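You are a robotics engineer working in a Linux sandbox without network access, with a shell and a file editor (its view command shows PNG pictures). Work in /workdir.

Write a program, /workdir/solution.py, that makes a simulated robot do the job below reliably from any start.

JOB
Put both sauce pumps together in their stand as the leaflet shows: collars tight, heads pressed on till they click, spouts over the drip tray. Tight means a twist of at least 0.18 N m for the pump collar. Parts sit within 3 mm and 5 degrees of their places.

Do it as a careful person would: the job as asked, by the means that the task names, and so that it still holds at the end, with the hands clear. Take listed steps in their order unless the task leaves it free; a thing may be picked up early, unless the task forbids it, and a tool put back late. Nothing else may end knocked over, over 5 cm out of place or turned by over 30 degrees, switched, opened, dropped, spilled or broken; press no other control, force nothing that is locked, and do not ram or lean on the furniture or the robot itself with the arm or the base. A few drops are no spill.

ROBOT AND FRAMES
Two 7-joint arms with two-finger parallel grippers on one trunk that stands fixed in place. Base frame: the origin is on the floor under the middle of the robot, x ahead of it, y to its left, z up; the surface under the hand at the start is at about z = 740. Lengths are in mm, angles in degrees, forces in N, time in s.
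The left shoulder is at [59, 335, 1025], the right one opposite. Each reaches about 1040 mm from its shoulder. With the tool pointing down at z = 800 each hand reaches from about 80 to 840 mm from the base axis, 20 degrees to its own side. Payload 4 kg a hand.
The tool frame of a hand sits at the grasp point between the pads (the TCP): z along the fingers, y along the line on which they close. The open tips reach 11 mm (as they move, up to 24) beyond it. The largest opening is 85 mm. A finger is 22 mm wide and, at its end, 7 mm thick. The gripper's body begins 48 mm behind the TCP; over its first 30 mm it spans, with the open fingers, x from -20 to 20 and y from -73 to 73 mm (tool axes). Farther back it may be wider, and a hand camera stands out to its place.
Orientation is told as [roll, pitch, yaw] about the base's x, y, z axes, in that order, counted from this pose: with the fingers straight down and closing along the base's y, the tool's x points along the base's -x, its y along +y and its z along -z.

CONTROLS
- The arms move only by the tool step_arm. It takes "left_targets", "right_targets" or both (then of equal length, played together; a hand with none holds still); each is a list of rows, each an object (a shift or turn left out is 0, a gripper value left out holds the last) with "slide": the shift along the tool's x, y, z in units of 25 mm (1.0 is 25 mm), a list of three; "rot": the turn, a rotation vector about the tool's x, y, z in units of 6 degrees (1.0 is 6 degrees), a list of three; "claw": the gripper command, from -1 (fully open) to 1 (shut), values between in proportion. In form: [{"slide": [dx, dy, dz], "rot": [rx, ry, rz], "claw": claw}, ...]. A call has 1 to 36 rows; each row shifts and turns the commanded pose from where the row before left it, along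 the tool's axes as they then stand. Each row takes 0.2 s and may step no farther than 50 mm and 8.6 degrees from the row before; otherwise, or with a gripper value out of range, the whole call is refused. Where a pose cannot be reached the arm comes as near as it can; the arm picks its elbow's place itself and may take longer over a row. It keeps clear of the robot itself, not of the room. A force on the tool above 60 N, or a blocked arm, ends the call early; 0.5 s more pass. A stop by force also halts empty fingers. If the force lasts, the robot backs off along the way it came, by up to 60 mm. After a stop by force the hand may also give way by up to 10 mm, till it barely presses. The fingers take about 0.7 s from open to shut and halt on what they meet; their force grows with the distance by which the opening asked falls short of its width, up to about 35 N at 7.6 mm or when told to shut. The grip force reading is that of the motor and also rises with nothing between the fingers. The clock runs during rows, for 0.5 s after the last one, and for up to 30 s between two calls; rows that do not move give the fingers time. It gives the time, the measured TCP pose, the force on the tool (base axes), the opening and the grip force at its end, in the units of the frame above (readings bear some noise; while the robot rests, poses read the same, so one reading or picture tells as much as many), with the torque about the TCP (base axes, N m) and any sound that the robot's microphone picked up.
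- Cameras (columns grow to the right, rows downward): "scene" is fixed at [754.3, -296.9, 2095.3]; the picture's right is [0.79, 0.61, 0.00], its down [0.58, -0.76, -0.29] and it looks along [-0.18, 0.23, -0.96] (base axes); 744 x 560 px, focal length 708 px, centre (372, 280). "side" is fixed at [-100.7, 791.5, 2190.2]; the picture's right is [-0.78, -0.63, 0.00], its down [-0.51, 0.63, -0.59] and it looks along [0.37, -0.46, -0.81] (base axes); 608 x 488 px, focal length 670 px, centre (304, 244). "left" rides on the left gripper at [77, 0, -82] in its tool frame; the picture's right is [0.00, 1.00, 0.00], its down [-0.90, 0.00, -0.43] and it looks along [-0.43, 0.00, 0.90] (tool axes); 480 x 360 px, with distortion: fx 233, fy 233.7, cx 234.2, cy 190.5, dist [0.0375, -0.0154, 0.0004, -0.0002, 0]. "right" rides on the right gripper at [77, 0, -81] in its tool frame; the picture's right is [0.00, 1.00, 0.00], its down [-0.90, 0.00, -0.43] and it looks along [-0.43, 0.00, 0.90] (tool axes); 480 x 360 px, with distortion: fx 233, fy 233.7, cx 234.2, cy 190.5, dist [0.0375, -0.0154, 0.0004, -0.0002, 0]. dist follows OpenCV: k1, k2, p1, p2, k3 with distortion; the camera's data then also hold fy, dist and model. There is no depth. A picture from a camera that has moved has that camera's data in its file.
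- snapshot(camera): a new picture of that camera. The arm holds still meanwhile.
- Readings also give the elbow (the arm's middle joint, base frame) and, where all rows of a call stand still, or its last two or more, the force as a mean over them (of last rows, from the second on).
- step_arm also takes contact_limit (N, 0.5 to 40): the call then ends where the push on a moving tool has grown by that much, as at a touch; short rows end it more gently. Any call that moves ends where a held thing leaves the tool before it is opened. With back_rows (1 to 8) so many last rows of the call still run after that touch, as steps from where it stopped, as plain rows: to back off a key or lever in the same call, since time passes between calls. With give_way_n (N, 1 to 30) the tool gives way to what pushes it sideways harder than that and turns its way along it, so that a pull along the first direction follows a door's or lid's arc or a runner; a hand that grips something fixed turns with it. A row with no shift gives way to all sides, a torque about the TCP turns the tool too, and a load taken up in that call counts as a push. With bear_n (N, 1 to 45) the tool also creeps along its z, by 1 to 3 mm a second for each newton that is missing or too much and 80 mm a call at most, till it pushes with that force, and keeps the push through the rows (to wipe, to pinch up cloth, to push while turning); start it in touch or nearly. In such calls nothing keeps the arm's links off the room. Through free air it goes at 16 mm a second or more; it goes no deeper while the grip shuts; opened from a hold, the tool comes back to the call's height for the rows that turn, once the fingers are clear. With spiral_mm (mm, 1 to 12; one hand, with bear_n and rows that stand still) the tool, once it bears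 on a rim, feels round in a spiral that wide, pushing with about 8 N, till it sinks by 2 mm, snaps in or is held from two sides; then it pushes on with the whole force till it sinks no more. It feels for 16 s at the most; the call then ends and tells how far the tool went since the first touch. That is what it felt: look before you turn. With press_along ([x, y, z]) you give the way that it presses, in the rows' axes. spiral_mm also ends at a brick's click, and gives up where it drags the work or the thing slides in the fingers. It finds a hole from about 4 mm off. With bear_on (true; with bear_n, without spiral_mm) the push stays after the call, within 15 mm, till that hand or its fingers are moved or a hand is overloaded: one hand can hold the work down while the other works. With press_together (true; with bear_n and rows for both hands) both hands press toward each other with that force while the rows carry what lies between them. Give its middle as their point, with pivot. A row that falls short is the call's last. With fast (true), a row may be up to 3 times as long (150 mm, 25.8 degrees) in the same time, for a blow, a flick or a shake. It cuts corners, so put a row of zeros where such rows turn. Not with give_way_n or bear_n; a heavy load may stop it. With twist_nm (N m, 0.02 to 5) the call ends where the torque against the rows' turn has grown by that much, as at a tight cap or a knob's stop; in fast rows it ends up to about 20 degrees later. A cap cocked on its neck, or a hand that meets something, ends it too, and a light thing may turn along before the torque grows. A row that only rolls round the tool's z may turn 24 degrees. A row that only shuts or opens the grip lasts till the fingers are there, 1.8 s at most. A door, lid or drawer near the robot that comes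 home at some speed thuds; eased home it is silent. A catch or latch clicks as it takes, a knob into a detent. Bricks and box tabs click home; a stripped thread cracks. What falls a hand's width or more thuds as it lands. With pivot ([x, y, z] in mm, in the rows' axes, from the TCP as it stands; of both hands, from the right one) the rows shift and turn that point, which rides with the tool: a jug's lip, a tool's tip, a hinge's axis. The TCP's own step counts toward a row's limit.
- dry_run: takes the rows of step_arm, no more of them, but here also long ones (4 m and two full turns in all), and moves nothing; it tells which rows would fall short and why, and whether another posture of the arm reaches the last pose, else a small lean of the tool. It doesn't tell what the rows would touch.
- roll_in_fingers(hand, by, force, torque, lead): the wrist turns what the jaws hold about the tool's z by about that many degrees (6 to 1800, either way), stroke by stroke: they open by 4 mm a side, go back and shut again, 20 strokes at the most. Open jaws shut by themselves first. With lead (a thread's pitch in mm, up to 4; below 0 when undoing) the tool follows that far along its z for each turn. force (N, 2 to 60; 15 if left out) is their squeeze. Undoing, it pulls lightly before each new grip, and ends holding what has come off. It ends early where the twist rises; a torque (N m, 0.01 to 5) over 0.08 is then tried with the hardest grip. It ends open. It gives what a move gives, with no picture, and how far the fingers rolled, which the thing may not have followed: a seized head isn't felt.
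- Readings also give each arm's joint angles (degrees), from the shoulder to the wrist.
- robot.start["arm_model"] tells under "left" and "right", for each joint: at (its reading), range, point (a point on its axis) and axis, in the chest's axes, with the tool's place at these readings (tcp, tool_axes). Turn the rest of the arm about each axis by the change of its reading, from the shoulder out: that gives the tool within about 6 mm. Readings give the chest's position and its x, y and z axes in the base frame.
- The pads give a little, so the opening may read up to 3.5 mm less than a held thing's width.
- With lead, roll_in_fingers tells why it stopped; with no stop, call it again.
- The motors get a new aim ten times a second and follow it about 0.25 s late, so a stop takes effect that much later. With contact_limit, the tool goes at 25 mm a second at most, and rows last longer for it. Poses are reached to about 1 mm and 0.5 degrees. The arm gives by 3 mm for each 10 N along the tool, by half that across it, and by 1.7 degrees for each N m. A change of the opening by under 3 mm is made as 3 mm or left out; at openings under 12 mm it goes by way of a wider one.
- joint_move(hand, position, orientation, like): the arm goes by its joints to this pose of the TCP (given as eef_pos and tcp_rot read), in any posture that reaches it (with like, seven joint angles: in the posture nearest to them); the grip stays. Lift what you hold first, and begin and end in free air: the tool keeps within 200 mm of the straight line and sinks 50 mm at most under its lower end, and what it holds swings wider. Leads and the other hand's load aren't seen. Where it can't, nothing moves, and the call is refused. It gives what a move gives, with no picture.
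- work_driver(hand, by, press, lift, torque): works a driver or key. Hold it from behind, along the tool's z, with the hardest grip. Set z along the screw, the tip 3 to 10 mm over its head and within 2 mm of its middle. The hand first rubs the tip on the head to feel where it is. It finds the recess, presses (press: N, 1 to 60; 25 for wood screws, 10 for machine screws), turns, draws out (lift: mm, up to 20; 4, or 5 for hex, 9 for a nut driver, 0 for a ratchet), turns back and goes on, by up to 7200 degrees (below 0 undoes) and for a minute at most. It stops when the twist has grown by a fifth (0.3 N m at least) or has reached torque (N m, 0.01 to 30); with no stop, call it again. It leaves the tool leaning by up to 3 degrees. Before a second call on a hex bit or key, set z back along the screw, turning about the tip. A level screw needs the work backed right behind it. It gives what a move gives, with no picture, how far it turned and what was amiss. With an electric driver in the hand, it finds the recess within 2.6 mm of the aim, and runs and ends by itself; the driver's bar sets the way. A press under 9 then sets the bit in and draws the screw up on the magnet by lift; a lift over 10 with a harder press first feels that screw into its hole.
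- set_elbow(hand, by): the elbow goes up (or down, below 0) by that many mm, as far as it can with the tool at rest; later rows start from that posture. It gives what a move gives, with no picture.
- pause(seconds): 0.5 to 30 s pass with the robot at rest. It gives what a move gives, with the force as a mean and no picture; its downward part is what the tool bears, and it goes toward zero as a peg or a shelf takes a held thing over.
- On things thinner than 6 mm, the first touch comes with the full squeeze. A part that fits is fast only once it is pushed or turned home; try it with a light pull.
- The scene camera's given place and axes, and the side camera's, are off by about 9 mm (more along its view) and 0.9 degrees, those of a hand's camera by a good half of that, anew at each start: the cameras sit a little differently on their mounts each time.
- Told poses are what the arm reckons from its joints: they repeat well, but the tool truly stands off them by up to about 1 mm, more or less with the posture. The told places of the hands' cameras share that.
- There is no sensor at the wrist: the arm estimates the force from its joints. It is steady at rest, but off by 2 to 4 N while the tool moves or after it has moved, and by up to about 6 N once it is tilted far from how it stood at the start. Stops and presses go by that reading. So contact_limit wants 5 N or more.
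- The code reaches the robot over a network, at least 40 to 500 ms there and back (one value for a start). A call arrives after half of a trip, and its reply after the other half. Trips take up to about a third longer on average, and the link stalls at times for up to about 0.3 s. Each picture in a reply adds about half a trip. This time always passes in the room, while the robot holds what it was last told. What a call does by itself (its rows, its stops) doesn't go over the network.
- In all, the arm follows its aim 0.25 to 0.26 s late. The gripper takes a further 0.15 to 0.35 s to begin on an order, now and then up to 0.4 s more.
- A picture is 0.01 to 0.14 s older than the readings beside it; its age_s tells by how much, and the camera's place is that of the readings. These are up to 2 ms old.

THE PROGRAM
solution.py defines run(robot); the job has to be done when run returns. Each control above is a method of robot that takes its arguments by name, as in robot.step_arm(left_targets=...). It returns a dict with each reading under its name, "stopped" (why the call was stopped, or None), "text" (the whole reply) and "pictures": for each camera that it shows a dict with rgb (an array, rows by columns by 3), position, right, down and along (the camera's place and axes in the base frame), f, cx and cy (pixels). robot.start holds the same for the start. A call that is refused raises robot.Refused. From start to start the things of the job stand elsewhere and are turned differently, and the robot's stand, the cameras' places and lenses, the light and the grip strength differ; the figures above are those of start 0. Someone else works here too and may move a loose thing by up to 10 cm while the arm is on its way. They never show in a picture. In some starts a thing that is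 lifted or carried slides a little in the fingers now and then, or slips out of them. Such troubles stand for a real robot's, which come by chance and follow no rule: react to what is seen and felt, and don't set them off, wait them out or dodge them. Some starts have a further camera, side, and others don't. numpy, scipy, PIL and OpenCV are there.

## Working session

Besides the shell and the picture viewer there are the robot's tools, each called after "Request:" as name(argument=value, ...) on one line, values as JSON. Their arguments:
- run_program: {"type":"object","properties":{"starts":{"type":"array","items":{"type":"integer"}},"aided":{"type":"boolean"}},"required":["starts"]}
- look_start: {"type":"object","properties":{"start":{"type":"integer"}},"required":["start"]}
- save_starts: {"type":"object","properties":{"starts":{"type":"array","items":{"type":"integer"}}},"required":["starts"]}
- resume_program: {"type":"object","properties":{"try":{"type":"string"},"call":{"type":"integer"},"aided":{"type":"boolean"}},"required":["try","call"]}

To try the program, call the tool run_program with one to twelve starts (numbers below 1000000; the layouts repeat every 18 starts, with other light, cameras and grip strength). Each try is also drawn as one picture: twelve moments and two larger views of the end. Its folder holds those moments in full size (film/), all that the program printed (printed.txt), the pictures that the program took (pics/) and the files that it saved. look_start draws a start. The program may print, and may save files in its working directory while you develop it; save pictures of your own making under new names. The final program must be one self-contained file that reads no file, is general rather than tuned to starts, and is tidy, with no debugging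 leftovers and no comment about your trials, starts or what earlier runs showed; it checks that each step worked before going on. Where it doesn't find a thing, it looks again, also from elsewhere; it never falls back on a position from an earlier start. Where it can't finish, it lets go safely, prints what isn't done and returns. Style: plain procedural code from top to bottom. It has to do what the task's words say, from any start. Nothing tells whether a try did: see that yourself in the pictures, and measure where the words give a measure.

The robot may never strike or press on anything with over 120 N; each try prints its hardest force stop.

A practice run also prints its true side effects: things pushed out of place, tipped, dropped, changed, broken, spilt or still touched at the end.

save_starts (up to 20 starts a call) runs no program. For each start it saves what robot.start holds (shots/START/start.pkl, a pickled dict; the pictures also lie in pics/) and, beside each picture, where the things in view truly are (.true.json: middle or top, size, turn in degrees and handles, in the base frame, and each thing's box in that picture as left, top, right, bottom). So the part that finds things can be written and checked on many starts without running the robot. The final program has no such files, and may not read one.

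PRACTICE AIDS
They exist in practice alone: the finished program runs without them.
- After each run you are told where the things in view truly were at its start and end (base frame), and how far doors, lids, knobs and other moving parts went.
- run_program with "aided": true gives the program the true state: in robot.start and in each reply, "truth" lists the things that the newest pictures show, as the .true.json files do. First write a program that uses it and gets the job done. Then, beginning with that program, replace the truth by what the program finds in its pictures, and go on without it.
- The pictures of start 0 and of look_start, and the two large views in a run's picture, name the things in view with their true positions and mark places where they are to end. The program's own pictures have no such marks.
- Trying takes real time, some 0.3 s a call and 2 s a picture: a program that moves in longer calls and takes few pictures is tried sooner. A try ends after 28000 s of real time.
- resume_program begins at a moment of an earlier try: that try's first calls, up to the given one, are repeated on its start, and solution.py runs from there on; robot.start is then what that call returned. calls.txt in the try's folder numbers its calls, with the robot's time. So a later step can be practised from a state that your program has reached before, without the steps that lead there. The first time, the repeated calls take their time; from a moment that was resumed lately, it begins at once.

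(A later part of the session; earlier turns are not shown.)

Request:
run_program(starts=[325,326,327,328,329,330,331,332,333,334,335,336])

```text
start 325: the program ran to its end; ended at 919 s after 468 calls; force stops 0; side effects: none; picture: runs/049_start325/film.png
truly, at the start (base frame, mm): pump stand middle [482.0, -4.0, 762.0], turned -21.0 degrees; strawberry jar middle [595.0, 313.0, 789.0], turned 51.0 degrees; jar lid middle [476.0, 385.0, 754.0], turned -77.0 degrees; pump barrel middle [655.0, 156.0, 753.0], turned -111.0 degrees; valve ball middle [318.0, 193.0, 757.0], turned -103.0 degrees; pump plunger middle [507.0, 301.0, 801.0], turned -19.0 degrees; chocolate jar middle [619.0, -333.0, 787.0], turned 82.0 degrees; jar lid middle [523.0, -239.0, 762.0], turned -4.0 degrees; pump barrel middle [589.0, -216.0, 796.0], turned 156.0 degrees; valve ball middle [375.0, -308.0, 757.0], turned -54.0 degrees; pump plunger middle [435.0, -241.0, 801.0], turned 28.0 degrees; drip tray middle [300.0, -291.0, 759.0], turned -75.0 degrees; pump collar middle [458.0, 147.0, 763.0], turned -169.0 degrees; pump head middle [315.0, 290.0, 763.0], turned 136.0 degrees; pump collar middle [380.0, -180.0, 763.0], turned -90.0 degrees; pump head middle [440.0, -391.0, 753.0], turned 65.0 degrees
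truly, at the end (base frame, mm): pump stand middle [482.0, -4.0, 762.0], turned -21.0 degrees; strawberry jar middle [450.0, 47.0, 787.0], turned -21.0 degrees; jar lid middle [450.0, 47.0, 832.0], turned 159.0 degrees; pump barrel middle [450.0, 46.0, 806.0], turned 145.0 degrees; valve ball middle [450.0, 46.0, 770.0], turned -70.0 degrees; pump plunger middle [540.0, 13.0, 842.0], turned -46.0 degrees; chocolate jar middle [541.0, 13.0, 787.0], turned 158.0 degrees; jar lid middle [541.0, 14.0, 832.0], turned -22.0 degrees; pump barrel middle [540.0, 13.0, 806.0], turned 176.0 degrees; pump plunger middle [450.0, 47.0, 842.0], turned 45.0 degrees; drip tray middle [462.0, -53.0, 757.0], turned -21.0 degrees; pump collar middle [541.0, 14.0, 846.0], turned -161.0 degrees; pump head middle [528.0, -21.0, 895.0], turned -20.0 degrees; pump collar middle [450.0, 47.0, 846.0], turned -19.0 degrees; pump head middle [437.0, 13.0, 895.0], turned -21.0 degrees; pump parts board middle [440.0, -245.0, 759.0], turned -90.0 degrees
Both pumps are put together.
 str:27 cho:30 lid:22 lid:29 bar:27 bar:77 bal:32 bal:28 plu:43 plu:26 col:112 col:100 hea:46 hea:66 tra:32 | real 723 cpu 75 calls 469

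start 326: the program ran to its end; ended at 807 s after 408 calls; force stops 0; side effects: none; picture: runs/049_start326/film.png
truly, at the start (base frame, mm): pump stand middle [454.0, 11.0, 762.0], turned -100.0 degrees; strawberry jar middle [694.0, 266.0, 789.0], turned 65.0 degrees; jar lid middle [682.0, 174.0, 762.0], turned 107.0 degrees; pump barrel middle [487.0, 221.0, 796.0], turned 14.0 degrees; valve ball middle [466.0, 159.0, 757.0], turned 87.0 degrees; pump plunger middle [499.0, 278.0, 801.0], turned -139.0 degrees; chocolate jar middle [654.0, -320.0, 789.0], turned -139.0 degrees; jar lid middle [632.0, -191.0, 762.0], turned -180.0 degrees; pump barrel middle [529.0, -158.0, 796.0], turned -89.0 degrees; valve ball middle [539.0, -270.0, 757.0], turned 168.0 degrees; pump plunger middle [513.0, -387.0, 791.0], turned 54.0 degrees; drip tray middle [372.0, -305.0, 759.0], turned -69.0 degrees; pump collar middle [637.0, 390.0, 753.0], turned -60.0 degrees; pump head middle [392.0, 280.0, 760.0], turned -127.0 degrees; pump collar middle [480.0, -180.0, 763.0], turned -90.0 degrees; pump head middle [474.0, -275.0, 763.0], turned 175.0 degrees
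truly, at the end (base frame, mm): pump stand middle [454.0, 12.0, 762.0], turned -100.0 degrees; strawberry jar middle [499.0, 53.0, 787.0], turned 79.0 degrees; jar lid middle [483.0, -43.0, 832.0], turned 78.0 degrees; pump barrel middle [499.0, 53.0, 806.0], turned -14.0 degrees; valve ball middle [499.0, 53.0, 770.0], turned 72.0 degrees; pump plunger middle [483.0, -42.0, 842.0], turned 179.0 degrees; chocolate jar middle [482.0, -42.0, 787.0], turned -101.0 degrees; jar lid middle [499.0, 53.0, 832.0], turned -102.0 degrees; pump barrel middle [483.0, -42.0, 806.0], turned -75.0 degrees; pump plunger middle [499.0, 53.0, 842.0], turned 86.0 degrees; drip tray middle [401.0, 20.0, 757.0], turned 80.0 degrees; pump collar middle [483.0, -43.0, 846.0], turned -170.0 degrees; pump head middle [447.0, -35.0, 895.0], turned -100.0 degrees; pump collar middle [499.0, 53.0, 846.0], turned -141.0 degrees; pump head middle [464.0, 59.0, 895.0], turned -100.0 degrees; pump parts board middle [540.0, 245.0, 759.0], turned -90.0 degrees
Both pumps are put together.
 str:48 cho:30 lid:24 lid:27 bar:29 bar:27 bal:38 bal:32 plu:25 plu:29 col:117 col:106 hea:48 hea:40 tra:48 | real 617 cpu 69 calls 409

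start 327: the program ran to its end; ended at 830 s after 422 calls; force stops 0; side effects: none; picture: runs/049_start327/film.png
truly, at the start (base frame, mm): pump stand middle [473.0, 5.0, 762.0], turned 157.0 degrees; strawberry jar middle [589.0, 292.0, 789.0], turned -124.0 degrees; jar lid middle [602.0, 198.0, 762.0], turned -91.0 degrees; pump barrel middle [503.0, 314.0, 796.0], turned -91.0 degrees; valve ball middle [525.0, 154.0, 757.0], turned 88.0 degrees; pump plunger middle [503.0, 249.0, 801.0], turned -91.0 degrees; chocolate jar middle [624.0, -366.0, 786.0], turned 159.0 degrees; jar lid middle [571.0, -185.0, 762.0], turned -98.0 degrees; pump barrel middle [438.0, -374.0, 786.0], turned 21.0 degrees; valve ball middle [529.0, -402.0, 747.0], turned -139.0 degrees; pump plunger middle [583.0, -259.0, 801.0], turned 154.0 degrees; drip tray middle [357.0, -350.0, 759.0], turned 94.0 degrees; pump collar middle [389.0, 187.0, 763.0], turned -165.0 degrees; pump head middle [408.0, 276.0, 763.0], turned -73.0 degrees; pump collar middle [429.0, -178.0, 763.0], turned -89.0 degrees; pump head middle [430.0, -274.0, 763.0], turned 1.0 degrees
truly, at the end (base frame, mm): pump stand middle [473.0, 5.0, 762.0], turned 157.0 degrees; strawberry jar middle [503.0, -48.0, 787.0], turned 156.0 degrees; jar lid middle [503.0, -49.0, 832.0], turned -24.0 degrees; pump barrel middle [503.0, -49.0, 806.0], turned -127.0 degrees; valve ball middle [415.0, -10.0, 770.0], turned 79.0 degrees; pump plunger middle [415.0, -10.0, 842.0], turned -116.0 degrees; chocolate jar middle [415.0, -10.0, 787.0], turned 156.0 degrees; jar lid middle [415.0, -10.0, 832.0], turned 155.0 degrees; pump barrel middle [415.0, -10.0, 806.0], turned 56.0 degrees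; valve ball middle [503.0, -49.0, 770.0], turned -74.0 degrees; pump plunger middle [503.0, -49.0, 842.0], turned -176.0 degrees; drip tray middle [494.0, 55.0, 757.0], turned 157.0 degrees; pump collar middle [415.0, -10.0, 846.0], turned 125.0 degrees; pump head middle [517.0, -16.0, 895.0], turned 156.0 degrees; pump collar middle [503.0, -49.0, 846.0], turned -143.0 degrees; pump head middle [429.0, 23.0, 895.0], turned 157.0 degrees
Both pumps are put together.
 str:52 cho:29 lid:69 lid:31 bar:28 bar:27 bal:34 bal:30 plu:26 plu:26 col:109 col:110 hea:44 hea:43 tra:33 | real 634 cpu 73 calls 423

start 328: the program ran to its end; ended at 1002 s after 438 calls; force stops 0; side effects: none; picture: runs/049_start328/film.png
truly, at the start (base frame, mm): pump stand middle [375.0, 2.0, 762.0], turned 164.0 degrees; strawberry jar middle [546.0, 329.0, 789.0], turned -54.0 degrees; jar lid middle [416.0, 402.0, 752.0], turned -123.0 degrees; pump barrel middle [408.0, 212.0, 796.0], turned -152.0 degrees; valve ball middle [519.0, 165.0, 757.0], turned -161.0 degrees; pump plunger middle [352.0, 219.0, 801.0], turned 161.0 degrees; chocolate jar middle [513.0, -385.0, 784.0], turned -180.0 degrees; jar lid middle [555.0, -195.0, 762.0], turned -90.0 degrees; pump barrel middle [431.0, -367.0, 786.0], turned -76.0 degrees; valve ball middle [421.0, -309.0, 757.0], turned 31.0 degrees; pump plunger middle [499.0, -254.0, 801.0], turned 169.0 degrees; drip tray middle [328.0, -220.0, 759.0], turned 20.0 degrees; pump collar middle [592.0, 189.0, 763.0], turned -90.0 degrees; pump head middle [278.0, 202.0, 760.0], turned -31.0 degrees; pump collar middle [367.0, -329.0, 763.0], turned -99.0 degrees; pump head middle [586.0, -419.0, 753.0], turned -2.0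 degrees
truly, at the end (base frame, mm): pump stand middle [375.0, 2.0, 762.0], turned 164.0 degrees; strawberry jar middle [411.0, -46.0, 787.0], turned 163.0 degrees; jar lid middle [319.0, -21.0, 832.0], turned 163.0 degrees; pump barrel middle [411.0, -46.0, 806.0], turned 175.0 degrees; valve ball middle [411.0, -46.0, 770.0], turned -112.0 degrees; pump plunger middle [411.0, -46.0, 842.0], turned 136.0 degrees; chocolate jar middle [319.0, -21.0, 787.0], turned 163.0 degrees; jar lid middle [412.0, -46.0, 832.0], turned 163.0 degrees; pump barrel middle [318.0, -21.0, 806.0], turned -29.0 degrees; valve ball middle [318.0, -21.0, 770.0], turned 112.0 degrees; pump plunger middle [318.0, -21.0, 842.0], turned -156.0 degrees; drip tray middle [388.0, 54.0, 757.0], turned -16.0 degrees; pump collar middle [412.0, -46.0, 846.0], turned -139.0 degrees; pump head middle [327.0, 14.0, 895.0], turned 166.0 degrees; pump collar middle [319.0, -21.0, 846.0], turned -107.0 degrees; pump head middle [420.0, -11.0, 895.0], turned 165.0 degrees
Both pumps are put together.
 str:101 cho:36 lid:31 lid:33 bar:30 bar:34 bal:42 bal:37 plu:33 plu:35 col:111 col:125 hea:53 hea:59 tra:78 | real 705 cpu 74 calls 439

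start 329: the program ran to its end; ended at 874 s after 448 calls; force stops 0; side effects: none; picture: runs/049_start329/film.png
truly, at the start (base frame, mm): pump stand middle [485.0, -7.0, 762.0], turned -15.0 degrees; strawberry jar middle [535.0, 247.0, 789.0], turned 109.0 degrees; jar lid middle [595.0, 395.0, 754.0], turned 174.0 degrees; pump barrel middle [389.0, 243.0, 796.0], turned 27.0 degrees; valve ball middle [511.0, 401.0, 747.0], turned 54.0 degrees; pump plunger middle [315.0, 249.0, 801.0], turned -44.0 degrees; chocolate jar middle [588.0, -335.0, 789.0], turned -22.0 degrees; jar lid middle [576.0, -206.0, 762.0], turned -49.0 degrees; pump barrel middle [490.0, -286.0, 796.0], turned -114.0 degrees; valve ball middle [409.0, -349.0, 757.0], turned 177.0 degrees; pump plunger middle [506.0, -399.0, 791.0], turned 153.0 degrees; drip tray middle [288.0, -304.0, 759.0], turned 128.0 degrees; pump collar middle [528.0, 138.0, 761.0], turned -14.0 degrees; pump head middle [379.0, 346.0, 760.0], turned 160.0 degrees; pump collar middle [380.0, -180.0, 763.0], turned -90.0 degrees; pump head middle [380.0, -276.0, 763.0], turned 0.0 degrees
truly, at the end (base frame, mm): pump stand middle [485.0, -7.0, 762.0], turned -15.0 degrees; strawberry jar middle [448.0, 41.0, 787.0], turned -16.0 degrees; jar lid middle [449.0, 41.0, 832.0], turned 163.0 degrees; pump barrel middle [542.0, 17.0, 806.0], turned 11.0 degrees; pump plunger middle [448.0, 42.0, 842.0], turned -53.0 degrees; chocolate jar middle [541.0, 16.0, 787.0], turned -16.0 degrees; jar lid middle [542.0, 17.0, 832.0], turned -17.0 degrees; pump barrel middle [448.0, 41.0, 806.0], turned -68.0 degrees; pump plunger middle [542.0, 17.0, 842.0], turned -164.0 degrees; drip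 tray middle [470.0, -59.0, 757.0], turned 164.0 degrees; pump collar middle [449.0, 41.0, 846.0], turned 60.0 degrees; pump head middle [439.0, 7.0, 895.0], turned -15.0 degrees; pump collar middle [542.0, 17.0, 846.0], turned -119.0 degrees; pump head middle [533.0, -18.0, 895.0], turned -15.0 degrees; pump parts board middle [446.0, 251.0, 759.0], turned -90.0 degrees; pump parts board middle [440.0, -245.0, 759.0], turned -90.0 degrees
Both pumps are put together.
 str:53 cho:30 lid:26 lid:26 bar:24 bar:28 bal:34 bal:31 plu:25 plu:27 col:113 col:158 hea:42 hea:47 tra:65 | real 671 cpu 76 calls 449

start 330: the program ran to its end; ended at 288 s after 135 calls; force stops 0; side effects: none; picture: runs/049_start330/film.png
truly, at the start (base frame, mm): pump stand middle [511.0, -12.0, 762.0], turned -95.0 degrees; strawberry jar middle [540.0, 271.0, 789.0], turned -167.0 degrees; jar lid middle [556.0, 160.0, 762.0], turned -150.0 degrees; pump barrel middle [297.0, 215.0, 796.0], turned -27.0 degrees; valve ball middle [443.0, 352.0, 747.0], turned 96.0 degrees; pump plunger middle [347.0, 315.0, 801.0], turned 98.0 degrees; chocolate jar middle [556.0, -289.0, 789.0], turned -93.0 degrees; jar lid middle [468.0, -397.0, 752.0], turned -76.0 degrees; pump barrel middle [486.0, -322.0, 796.0], turned -177.0 degrees; valve ball middle [511.0, -215.0, 757.0], turned 8.0 degrees; pump plunger middle [489.0, -262.0, 801.0], turned 15.0 degrees; drip tray middle [313.0, -217.0, 759.0], turned 71.0 degrees; pump collar middle [348.0, 129.0, 760.0], turned 100.0 degrees; pump head middle [401.0, 273.0, 763.0], turned -14.0 degrees; pump collar middle [407.0, -257.0, 763.0], turned -162.0 degrees; pump head middle [604.0, -413.0, 753.0], turned 21.0 degrees
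truly, at the end (base frame, mm): pump stand middle [511.0, -12.0, 762.0], turned -95.0 degrees; strawberry jar middle [540.0, 271.0, 789.0], turned -167.0 degrees; jar lid middle [556.0, 160.0, 762.0], turned -150.0 degrees; pump barrel middle [297.0, 215.0, 796.0], turned -27.0 degrees; valve ball middle [443.0, 352.0, 747.0], turned 96.0 degrees; pump plunger middle [347.0, 315.0, 801.0], turned 98.0 degrees; chocolate jar middle [556.0, -289.0, 789.0], turned -93.0 degrees; jar lid middle [468.0, -397.0, 752.0], turned -76.0 degrees; pump barrel middle [486.0, -322.0, 796.0], turned -177.0 degrees; valve ball middle [511.0, -215.0, 757.0], turned 8.0 degrees; pump plunger middle [489.0, -262.0, 801.0], turned 15.0 degrees; drip tray middle [313.0, -217.0, 759.0], turned 71.0 degrees; pump collar middle [348.0, 129.0, 760.0], turned 100.0 degrees; pump head middle [401.0, 273.0, 763.0], turned -14.0 degrees; pump collar middle [407.0, -257.0, 763.0], turned -162.0 degrees; pump head middle [604.0, -413.0, 753.0], turned 21.0 degrees
Stopped: not found: plunger. Not in place: jar of the strawberry pump, jar of the chocolate pump, lid of the strawberry pump, lid of the chocolate pump, barrel of the strawberry pump, barrel of the chocolate pump, ball of the strawberry pump, ball of the chocolate pump, plunger of the strawberry pump, plunger of the chocolate pump, collar of the strawberry pump, collar of the chocolate pump, head of the strawberry pump, head of the chocolate pump, drip tray.
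 | real 289 cpu 49 calls 136

start 331: the program ran to its end; ended at 805 s after 414 calls; force stops 0; side effects: none; picture: runs/049_start331/film.png
truly, at the start (base frame, mm): pump stand middle [462.0, -23.0, 762.0], turned -93.0 degrees; strawberry jar middle [574.0, 311.0, 789.0], turned -96.0 degrees; jar lid middle [569.0, 146.0, 762.0], turned 70.0 degrees; pump barrel middle [470.0, 276.0, 796.0], turned 163.0 degrees; valve ball middle [433.0, 387.0, 747.0], turned -127.0 degrees; pump plunger middle [288.0, 284.0, 801.0], turned 144.0 degrees; chocolate jar middle [555.0, -300.0, 789.0], turned -90.0 degrees; jar lid middle [568.0, -206.0, 762.0], turned 116.0 degrees; pump barrel middle [458.0, -283.0, 796.0], turned 160.0 degrees; valve ball middle [588.0, -361.0, 747.0], turned 73.0 degrees; pump plunger middle [428.0, -364.0, 791.0], turned -172.0 degrees; drip tray middle [286.0, -277.0, 759.0], turned -111.0 degrees; pump collar middle [413.0, 134.0, 760.0], turned 21.0 degrees; pump head middle [356.0, 271.0, 763.0], turned -1.0 degrees; pump collar middle [380.0, -180.0, 763.0], turned -90.0 degrees; pump head middle [380.0, -276.0, 763.0], turned 0.0 degrees
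truly, at the end (base frame, mm): pump stand middle [462.0, -23.0, 762.0], turned -93.0 degrees; strawberry jar middle [501.0, 23.0, 787.0], turned -94.0 degrees; jar lid middle [497.0, -73.0, 832.0], turned 85.0 degrees; pump barrel middle [501.0, 24.0, 806.0], turned 144.0 degrees; valve ball middle [501.0, 24.0, 770.0], turned -98.0 degrees; pump plunger middle [497.0, -74.0, 842.0], turned 20.0 degrees; chocolate jar middle [497.0, -73.0, 787.0], turned -94.0 degrees; jar lid middle [502.0, 23.0, 832.0], turned -94.0 degrees; pump barrel middle [497.0, -73.0, 806.0], turned -175.0 degrees; pump plunger middle [502.0, 24.0, 842.0], turned -131.0 degrees; drip tray middle [408.0, -20.0, 757.0], turned -93.0 degrees; pump collar middle [502.0, 23.0, 846.0], turned 77.0 degrees; pump head middle [461.0, -72.0, 895.0], turned -93.0 degrees; pump collar middle [497.0, -73.0, 846.0], turned -122.0 degrees; pump head middle [466.0, 25.0, 895.0], turned -92.0 degrees; pump parts board middle [423.0, 249.0, 759.0], turned -91.0 degrees
Both pumps are put together.
 str:44 cho:27 lid:30 lid:28 bar:26 bar:27 bal:33 bal:34 plu:25 plu:30 col:99 col:104 hea:43 hea:48 tra:66 | real 585 cpu 58 calls 415

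start 332: the program ran to its end; ended at 852 s after 447 calls; force stops 0; side effects: none; picture: runs/049_start332/film.png
truly, at the start (base frame, mm): pump stand middle [472.0, -53.0, 762.0], turned -143.0 degrees; strawberry jar middle [555.0, 250.0, 789.0], turned -90.0 degrees; jar lid middle [555.0, 145.0, 762.0], turned -90.0 degrees; pump barrel middle [311.0, 178.0, 796.0], turned -7.0 degrees; valve ball middle [451.0, 338.0, 747.0], turned -82.0 degrees; pump plunger middle [481.0, 240.0, 801.0], turned -156.0 degrees; chocolate jar middle [592.0, -343.0, 789.0], turned 38.0 degrees; jar lid middle [555.0, -245.0, 762.0], turned -90.0 degrees; pump barrel middle [461.0, -416.0, 786.0], turned -24.0 degrees; valve ball middle [401.0, -291.0, 757.0], turned 180.0 degrees; pump plunger middle [421.0, -361.0, 801.0], turned 72.0 degrees; drip tray middle [301.0, -348.0, 759.0], turned 26.0 degrees; pump collar middle [417.0, 113.0, 763.0], turned 141.0 degrees; pump head middle [394.0, 227.0, 763.0], turned -61.0 degrees; pump collar middle [380.0, -230.0, 763.0], turned -90.0 degrees; pump head middle [577.0, -441.0, 753.0], turned 118.0 degrees
truly, at the end (base frame, mm): pump stand middle [472.0, -53.0, 762.0], turned -143.0 degrees; strawberry jar middle [533.0, -55.0, 787.0], turned -144.0 degrees; jar lid middle [457.0, -112.0, 832.0], turned 35.0 degrees; pump barrel middle [533.0, -55.0, 806.0], turned 3.0 degrees; valve ball middle [533.0, -55.0, 770.0], turned -120.0 degrees; pump plunger middle [533.0, -56.0, 842.0], turned -174.0 degrees; chocolate jar middle [456.0, -112.0, 787.0], turned 36.0 degrees; jar lid middle [533.0, -55.0, 832.0], turned 35.0 degrees; pump barrel middle [456.0, -113.0, 806.0], turned 29.0 degrees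; valve ball middle [456.0, -113.0, 770.0], turned -158.0 degrees; pump plunger middle [456.0, -113.0, 842.0], turned 115.0 degrees; drip tray middle [439.0, -10.0, 757.0], turned 37.0 degrees; pump collar middle [533.0, -55.0, 846.0], turned 120.0 degrees; pump head middle [512.0, -27.0, 895.0], turned -143.0 degrees; pump collar middle [457.0, -112.0, 846.0], turned -100.0 degrees; pump head middle [435.0, -84.0, 895.0], turned -143.0 degrees
Both pumps are put together.
 str:46 cho:29 lid:78 lid:30 bar:26 bar:28 bal:37 bal:30 plu:29 plu:29 col:98 col:100 hea:45 hea:45 tra:62 | real 656 cpu 74 calls 448

start 333: the program ran to its end; ended at 941 s after 406 calls; force stops 0; side effects: none; picture: runs/049_start333/film.png
truly, at the start (base frame, mm): pump stand middle [545.0, -57.0, 762.0], turned -91.0 degrees; strawberry jar middle [683.0, 178.0, 784.0], turned 175.0 degrees; jar lid middle [594.0, 336.0, 754.0], turned -114.0 degrees; pump barrel middle [347.0, 230.0, 796.0], turned -150.0 degrees; valve ball middle [513.0, 91.0, 757.0], turned -69.0 degrees; pump plunger middle [586.0, 259.0, 801.0], turned 21.0 degrees; chocolate jar middle [576.0, -342.0, 789.0], turned 24.0 degrees; jar lid middle [598.0, -232.0, 762.0], turned -46.0 degrees; pump barrel middle [643.0, -430.0, 786.0], turned -109.0 degrees; valve ball middle [510.0, -207.0, 757.0], turned 71.0 degrees; pump plunger middle [450.0, -414.0, 791.0], turned -58.0 degrees; drip tray middle [332.0, -207.0, 759.0], turned -62.0 degrees; pump collar middle [507.0, 318.0, 759.0], turned -176.0 degrees; pump head middle [436.0, 291.0, 760.0], turned -169.0 degrees; pump collar middle [430.0, -230.0, 763.0], turned -90.0 degrees; pump head middle [430.0, -326.0, 763.0], turned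 0.0 degrees
truly, at the end (base frame, mm): pump stand middle [546.0, -57.0, 762.0], turned -91.0 degrees; strawberry jar middle [584.0, -9.0, 787.0], turned 88.0 degrees; jar lid middle [584.0, -9.0, 832.0], turned 87.0 degrees; pump barrel middle [583.0, -105.0, 806.0], turned -118.0 degrees; valve ball middle [584.0, -9.0, 770.0], turned 66.0 degrees; pump plunger middle [583.0, -105.0, 842.0], turned 20.0 degrees; chocolate jar middle [583.0, -105.0, 787.0], turned 89.0 degrees; jar lid middle [583.0, -104.0, 832.0], turned 89.0 degrees; pump barrel middle [584.0, -9.0, 806.0], turned -67.0 degrees; valve ball middle [583.0, -105.0, 770.0], turned 9.0 degrees; pump plunger middle [584.0, -9.0, 842.0], turned -23.0 degrees; drip tray middle [491.0, -56.0, 757.0], turned 89.0 degrees; pump collar middle [584.0, -9.0, 846.0], turned 71.0 degrees; pump head middle [547.0, -104.0, 895.0], turned -91.0 degrees; pump collar middle [583.0, -104.0, 846.0], turned -106.0 degrees; pump head middle [548.0, -9.0, 895.0], turned -90.0 degrees
Both pumps are put together.
 str:60 cho:36 lid:35 lid:35 bar:33 bar:36 bal:52 bal:34 plu:29 plu:33 col:113 col:111 hea:50 hea:78 tra:46 | real 722 cpu 86 calls 407

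start 334: the program ran to its end; ended at 865 s after 440 calls; force stops 0; side effects: none; picture: runs/049_start334/film.png
truly, at the start (base frame, mm): pump stand middle [493.0, -4.0, 762.0], turned 180.0 degrees; strawberry jar middle [636.0, 296.0, 785.0], turned -176.0 degrees; jar lid middle [522.0, 148.0, 762.0], turned 141.0 degrees; pump barrel middle [544.0, 305.0, 796.0], turned 16.0 degrees; valve ball middle [394.0, 166.0, 757.0], turned 21.0 degrees; pump plunger middle [283.0, 232.0, 801.0], turned 123.0 degrees; chocolate jar middle [604.0, -319.0, 789.0], turned -58.0 degrees; jar lid middle [532.0, -215.0, 762.0], turned -99.0 degrees; pump barrel middle [613.0, -199.0, 796.0], turned 36.0 degrees; valve ball middle [456.0, -203.0, 757.0], turned -166.0 degrees; pump plunger middle [531.0, -393.0, 791.0], turned 107.0 degrees; drip tray middle [266.0, -313.0, 756.0], turned 108.0 degrees; pump collar middle [342.0, 168.0, 763.0], turned 169.0 degrees; pump head middle [309.0, 298.0, 760.0], turned -106.0 degrees; pump collar middle [510.0, -300.0, 763.0], turned -150.0 degrees; pump head middle [408.0, -307.0, 760.0], turned 5.0 degrees
truly, at the end (base frame, mm): pump stand middle [493.0, -4.0, 762.0], turned 180.0 degrees; strawberry jar middle [541.0, -41.0, 787.0], turned 178.0 degrees; jar lid middle [541.0, -41.0, 832.0], turned 177.0 degrees; pump barrel middle [445.0, -41.0, 806.0], turned -32.0 degrees; valve ball middle [445.0, -41.0, 770.0], turned -37.0 degrees; pump plunger middle [446.0, -41.0, 842.0], turned 98.0 degrees; chocolate jar middle [445.0, -41.0, 787.0], turned -2.0 degrees; jar lid middle [445.0, -41.0, 832.0], turned 177.0 degrees; pump barrel middle [541.0, -41.0, 806.0], turned 47.0 degrees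; valve ball middle [541.0, -41.0, 770.0], turned 99.0 degrees; pump plunger middle [541.0, -42.0, 842.0], turned 133.0 degrees; drip tray middle [493.0, 50.0, 757.0], turned 180.0 degrees; pump collar middle [445.0, -41.0, 846.0], turned 136.0 degrees; pump head middle [445.0, -5.0, 895.0], turned -179.0 degrees; pump collar middle [541.0, -41.0, 846.0], turned -116.0 degrees; pump head middle [541.0, -6.0, 895.0], turned 180.0 degrees
Both pumps are put together.
 str:49 cho:29 lid:27 lid:29 bar:25 bar:29 bal:96 bal:29 plu:33 plu:29 col:103 col:102 hea:52 hea:45 tra:44 | real 631 cpu 70 calls 441

start 335: the program ran to its end; ended at 846 s after 446 calls; force stops 0; side effects: none; picture: runs/049_start335/film.png
truly, at the start (base frame, mm): pump stand middle [412.0, 2.0, 762.0], turned -33.0 degrees; strawberry jar middle [545.0, 267.0, 789.0], turned 85.0 degrees; jar lid middle [586.0, 186.0, 762.0], turned 86.0 degrees; pump barrel middle [301.0, 218.0, 796.0], turned 143.0 degrees; valve ball middle [354.0, 195.0, 757.0], turned -138.0 degrees; pump plunger middle [381.0, 303.0, 801.0], turned -89.0 degrees; chocolate jar middle [555.0, -300.0, 789.0], turned -90.0 degrees; jar lid middle [530.0, -201.0, 762.0], turned 20.0 degrees; pump barrel middle [455.0, -310.0, 796.0], turned -90.0 degrees; valve ball middle [475.0, -271.0, 757.0], turned -107.0 degrees; pump plunger middle [456.0, -385.0, 791.0], turned 102.0 degrees; drip tray middle [284.0, -307.0, 759.0], turned -118.0 degrees; pump collar middle [457.0, 401.0, 753.0], turned -170.0 degrees; pump head middle [282.0, 296.0, 760.0], turned -90.0 degrees; pump collar middle [395.0, -212.0, 763.0], turned 127.0 degrees; pump head middle [601.0, -412.0, 753.0], turned -38.0 degrees
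truly, at the end (base frame, mm): pump stand middle [412.0, 2.0, 762.0], turned -33.0 degrees; strawberry jar middle [392.0, 59.0, 787.0], turned -34.0 degrees; jar lid middle [392.0, 58.0, 832.0], turned 145.0 degrees; pump barrel middle [392.0, 58.0, 806.0], turned 137.0 degrees; pump plunger middle [392.0, 59.0, 842.0], turned -118.0 degrees; chocolate jar middle [474.0, 8.0, 787.0], turned -33.0 degrees; jar lid middle [474.0, 8.0, 832.0], turned -34.0 degrees; pump barrel middle [474.0, 8.0, 806.0], turned -50.0 degrees; pump plunger middle [474.0, 7.0, 842.0], turned 152.0 degrees; drip tray middle [383.0, -42.0, 757.0], turned -33.0 degrees; pump collar middle [474.0, 8.0, 846.0], turned 115.0 degrees; pump head middle [373.0, 28.0, 896.0], turned -32.0 degrees; pump collar middle [392.0, 58.0, 846.0], turned 157.0 degrees; pump head middle [455.0, -23.0, 895.0], turned -32.0 degrees; pump parts board middle [440.0, -245.0, 759.0], turned -90.0 degrees; pump parts board middle [440.0, 245.0, 759.0], turned -90.0 degrees
Both pumps are put together.
 str:49 cho:29 lid:93 lid:28 bar:27 bar:26 bal:41 bal:29 plu:26 plu:26 col:107 col:101 hea:46 hea:39 tra:37 | real 639 cpu 77 calls 447

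start 336: the program ran to its end; ended at 949 s after 492 calls; force stops 0; side effects: none; picture: runs/049_start336/film.png
truly, at the start (base frame, mm): pump stand middle [359.0, 1.0, 762.0], turned -121.0 degrees; strawberry jar middle [524.0, 286.0, 789.0], turned 175.0 degrees; jar lid middle [558.0, 369.0, 758.0], turned 90.0 degrees; pump barrel middle [368.0, 215.0, 796.0], turned -179.0 degrees; valve ball middle [559.0, 81.0, 747.0], turned 15.0 degrees; pump plunger middle [443.0, 218.0, 801.0], turned 42.0 degrees; chocolate jar middle [541.0, -321.0, 789.0], turned -64.0 degrees; jar lid middle [568.0, -187.0, 762.0], turned 56.0 degrees; pump barrel middle [416.0, -390.0, 786.0], turned 87.0 degrees; valve ball middle [424.0, -340.0, 757.0], turned -148.0 degrees; pump plunger middle [465.0, -216.0, 801.0], turned 5.0 degrees; drip tray middle [310.0, -245.0, 759.0], turned -90.0 degrees; pump collar middle [512.0, 200.0, 763.0], turned 159.0 degrees; pump head middle [309.0, 286.0, 763.0], turned 15.0 degrees; pump collar middle [380.0, -180.0, 763.0], turned -90.0 degrees; pump head middle [380.0, -276.0, 763.0], turned 0.0 degrees
truly, at the end (base frame, mm): pump stand middle [359.0, 1.0, 762.0], turned -121.0 degrees; strawberry jar middle [417.0, 24.0, 787.0], turned -121.0 degrees; jar lid middle [367.0, -60.0, 832.0], turned -122.0 degrees; pump barrel middle [367.0, -60.0, 806.0], turned 147.0 degrees; valve ball middle [418.0, 24.0, 770.0], turned -63.0 degrees; pump plunger middle [366.0, -60.0, 842.0], turned 9.0 degrees; chocolate jar middle [367.0, -60.0, 787.0], turned -122.0 degrees; jar lid middle [418.0, 24.0, 832.0], turned 59.0 degrees; pump barrel middle [418.0, 24.0, 806.0], turned 146.0 degrees; pump plunger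 middle [418.0, 24.0, 842.0], turned 34.0 degrees; drip tray middle [314.0, 30.0, 757.0], turned 59.0 degrees; pump collar middle [418.0, 24.0, 846.0], turned 116.0 degrees; pump head middle [335.0, -42.0, 895.0], turned -121.0 degrees; pump collar middle [367.0, -60.0, 846.0], turned -108.0 degrees; pump head middle [387.0, 42.0, 895.0], turned -120.0 degrees; pump parts board middle [440.0, -245.0, 759.0], turned -90.0 degrees
Both pumps are put together.
 str:49 cho:28 lid:23 lid:36 bar:30 bar:27 bal:90 bal:84 plu:27 plu:27 col:98 col:106 hea:65 hea:49 tra:70 | real 706 cpu 78 calls 493
```

```bash
cd /workdir && ls runs | tail -15 && ls runs/049_start330 && cat runs/049_start330/printed.txt | head -50 && head -80 runs/049_start330/trace.txt
```

```text
048_start322
048_start323
048_start324
049_start325
049_start326
049_start327
049_start328
049_start329
049_start330
049_start331
049_start332
049_start333
049_start334
049_start335
049_start336
calls.txt
film
film.png
inhand.pkl
log.pkl
pics
printed.txt
solution.py
trace.txt
Stopped: not found: plunger. Not in place: jar of the strawberry pump, jar of the chocolate pump, lid of the strawberry pump, lid of the chocolate pump, barrel of the strawberry pump, barrel of the chocolate pump, ball of the strawberry pump, ball of the chocolate pump, plunger of the strawberry pump, plunger of the chocolate pump, collar of the strawberry pump, collar of the chocolate pump, head of the strawberry pump, head of the chocolate pump, drip tray.
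 | real 289 cpu 49 calls 136
   1 p0      0.0 ! set_elbow left {'by': np.float64(18.938879177340823)} None [] [538.1, 72.8, 1053.6] F [0.3, -0.5, 0.2] w 85.1
   2 p0      1.2 ! set_elbow right {'by': np.float64(32.220593796505)} None [] [509.8, -365.5, 1075.2] F [-2.0, -0.1, 0.1] w 85.1
  10 p2     24.7   ! set_elbow left {'by': np.float64(19.17132827300452)} None [] [505.9, -27.5, 930.0] F [1.1, 1.7, 0.1] w 85.1
  15 p4     36.1   ! set_elbow left {'by': np.float64(24.43023166402213)} None [] [528.6, 3.4, 930.1] F [-1.0, 0.9, 0.2] w 85.1
  26 p8     60.4   ! set_elbow right {'by': np.float64(23.94344168874909)} None [] [511.6, -18.8, 914.3] F [-0.7, -0.1, -0.1] w 85.1
  28 p8     64.5   ! set_elbow right {'by': np.float64(27.22361390614128)} None [] [528.2, -20.1, 930.6] F [-0.8, -0.4, -0.3] w 85.1
  29 p9     65.9 < calibrate_cameras stand [510.1 -12.2 762.5] yaw -95 tilt 0.0 sc 0.00 [array([ 79.7,   1.2, -82.5]), array([ 78.6,   6.3, -75.9]), array([ 0.2, -0.1, -0.1]), array([-0.2,  0.2, -0.1])] cpu 3
  40 p12    87.0 ! set_elbow right {'by': np.float64(37.12451434872992)} None [] [579.8, -259.2, 935.2] F [-0.7, -0.6, -0.4] w 85.1
  45 p14    95.8 ! set_elbow right {'by': np.float64(11.368153151826618)} None [] [279.3, -250.4, 945.3] F [0.0, -0.2, 0.0] w 85.1
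  64 p23   127.1 < search left mat [390.2 242.5 738.9] yaw -4 tilt 0.0 sc 0.42 
  64 p23   127.1 < search right mat [ 439.6 -244.7  738.5] yaw -0 tilt 0.0 sc 0.76 
  64 p23   127.1 < search strawberry jar [539.6 271.  788.4] yaw 13 tilt 0.1 sc 0.75 cpu 3
  64 p23   127.1 < search chocolate jar [ 555.7 -288.7  789. ] yaw 87 tilt 0.0 sc 0.78 cpu 4
  64 p23   127.1 < search tray [ 312.5 -216.4  759.6] yaw 71 tilt 0.0 sc 0.79 cpu 3
  64 p23   127.1 < search lid [ 467.4 -396.8  752. ] yaw 104 tilt 0.0 sc 0.98 
  64 p23   127.1 < search lid [555.6 160.  763. ] yaw 30 tilt 0.6 sc 0.84 
  64 p23   127.1 < search head [ 603.2 -413.1  753.3] yaw 21 tilt 0.0 sc 1.06 
  64 p23   127.1 < search head [400.7 272.4 763. ] yaw -14 tilt 0.9 sc 0.89 
  64 p23   127.1 < search collar [ 406.6 -256.7  763.3] yaw -0 tilt 0.0 sc 1.02 
  64 p23   127.1 < search collar [348.1 129.  760.3] yaw -1 tilt 22.5 sc 0.69 cpu 3
  64 p23   127.1 < search barrel [ 485.3 -321.6  796.6] yaw -0 tilt 0.0 sc 0.87 
  64 p23   127.1 < search barrel [296.3 215.2 797.3] yaw 7 tilt 0.5 sc 0.71 cpu 2
  64 p23   127.1 < search plunger [347.1 314.5 801.7] yaw -7 tilt 0.3 sc 0.74 cpu 2
  64 p23   127.1 < search plunger [690.3 324.6 791. ] yaw 0 tilt 0.0 sc 0.28 cpu 2
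  64 p23   127.1 < search ball [ 510.7 -215.   757. ] yaw -0 tilt 0.0 sc 1.13 
  64 p23   127.1 < search ball [442.6 350.9 747. ] yaw -0 tilt 0.0 sc 1.04 
  75 p26   175.7 ! set_elbow right {'by': np.float64(20.682288820526537)} None [] [534.9, -209.3, 935.5] F [0.7, -1.3, 0.0] w 85.1
  92 p33   204.2 ! set_elbow left {'by': np.float64(19.87054140093096)} None [] [534.4, 209.7, 935.2] F [1.5, -0.5, 2.4] w 85.1
  99 p37   214.4 < search left mat [435.8 239.5 738.8] yaw -4 tilt 0.1 sc 0.75 cpu 3
  99 p37   214.4 < search plunger [699.2 308.1 791. ] yaw -0 tilt 0.0 sc 0.28 cpu 2
 110 p40   239.9 ! set_elbow right {'by': np.float64(31.71375799881139)} None [] [615.6, -229.6, 935.6] F [-2.3, -1.7, -1.5] w 85.1
 127 p47   269.0 ! set_elbow left {'by': np.float64(36.30501731777076)} None [] [614.8, 229.6, 935.2] F [-0.3, 0.2, 1.6] w 85.1
 134 p51   280.3 < search plunger [691.  323.7 791. ] yaw 0 tilt 0.0 sc 0.32 cpu 3
```

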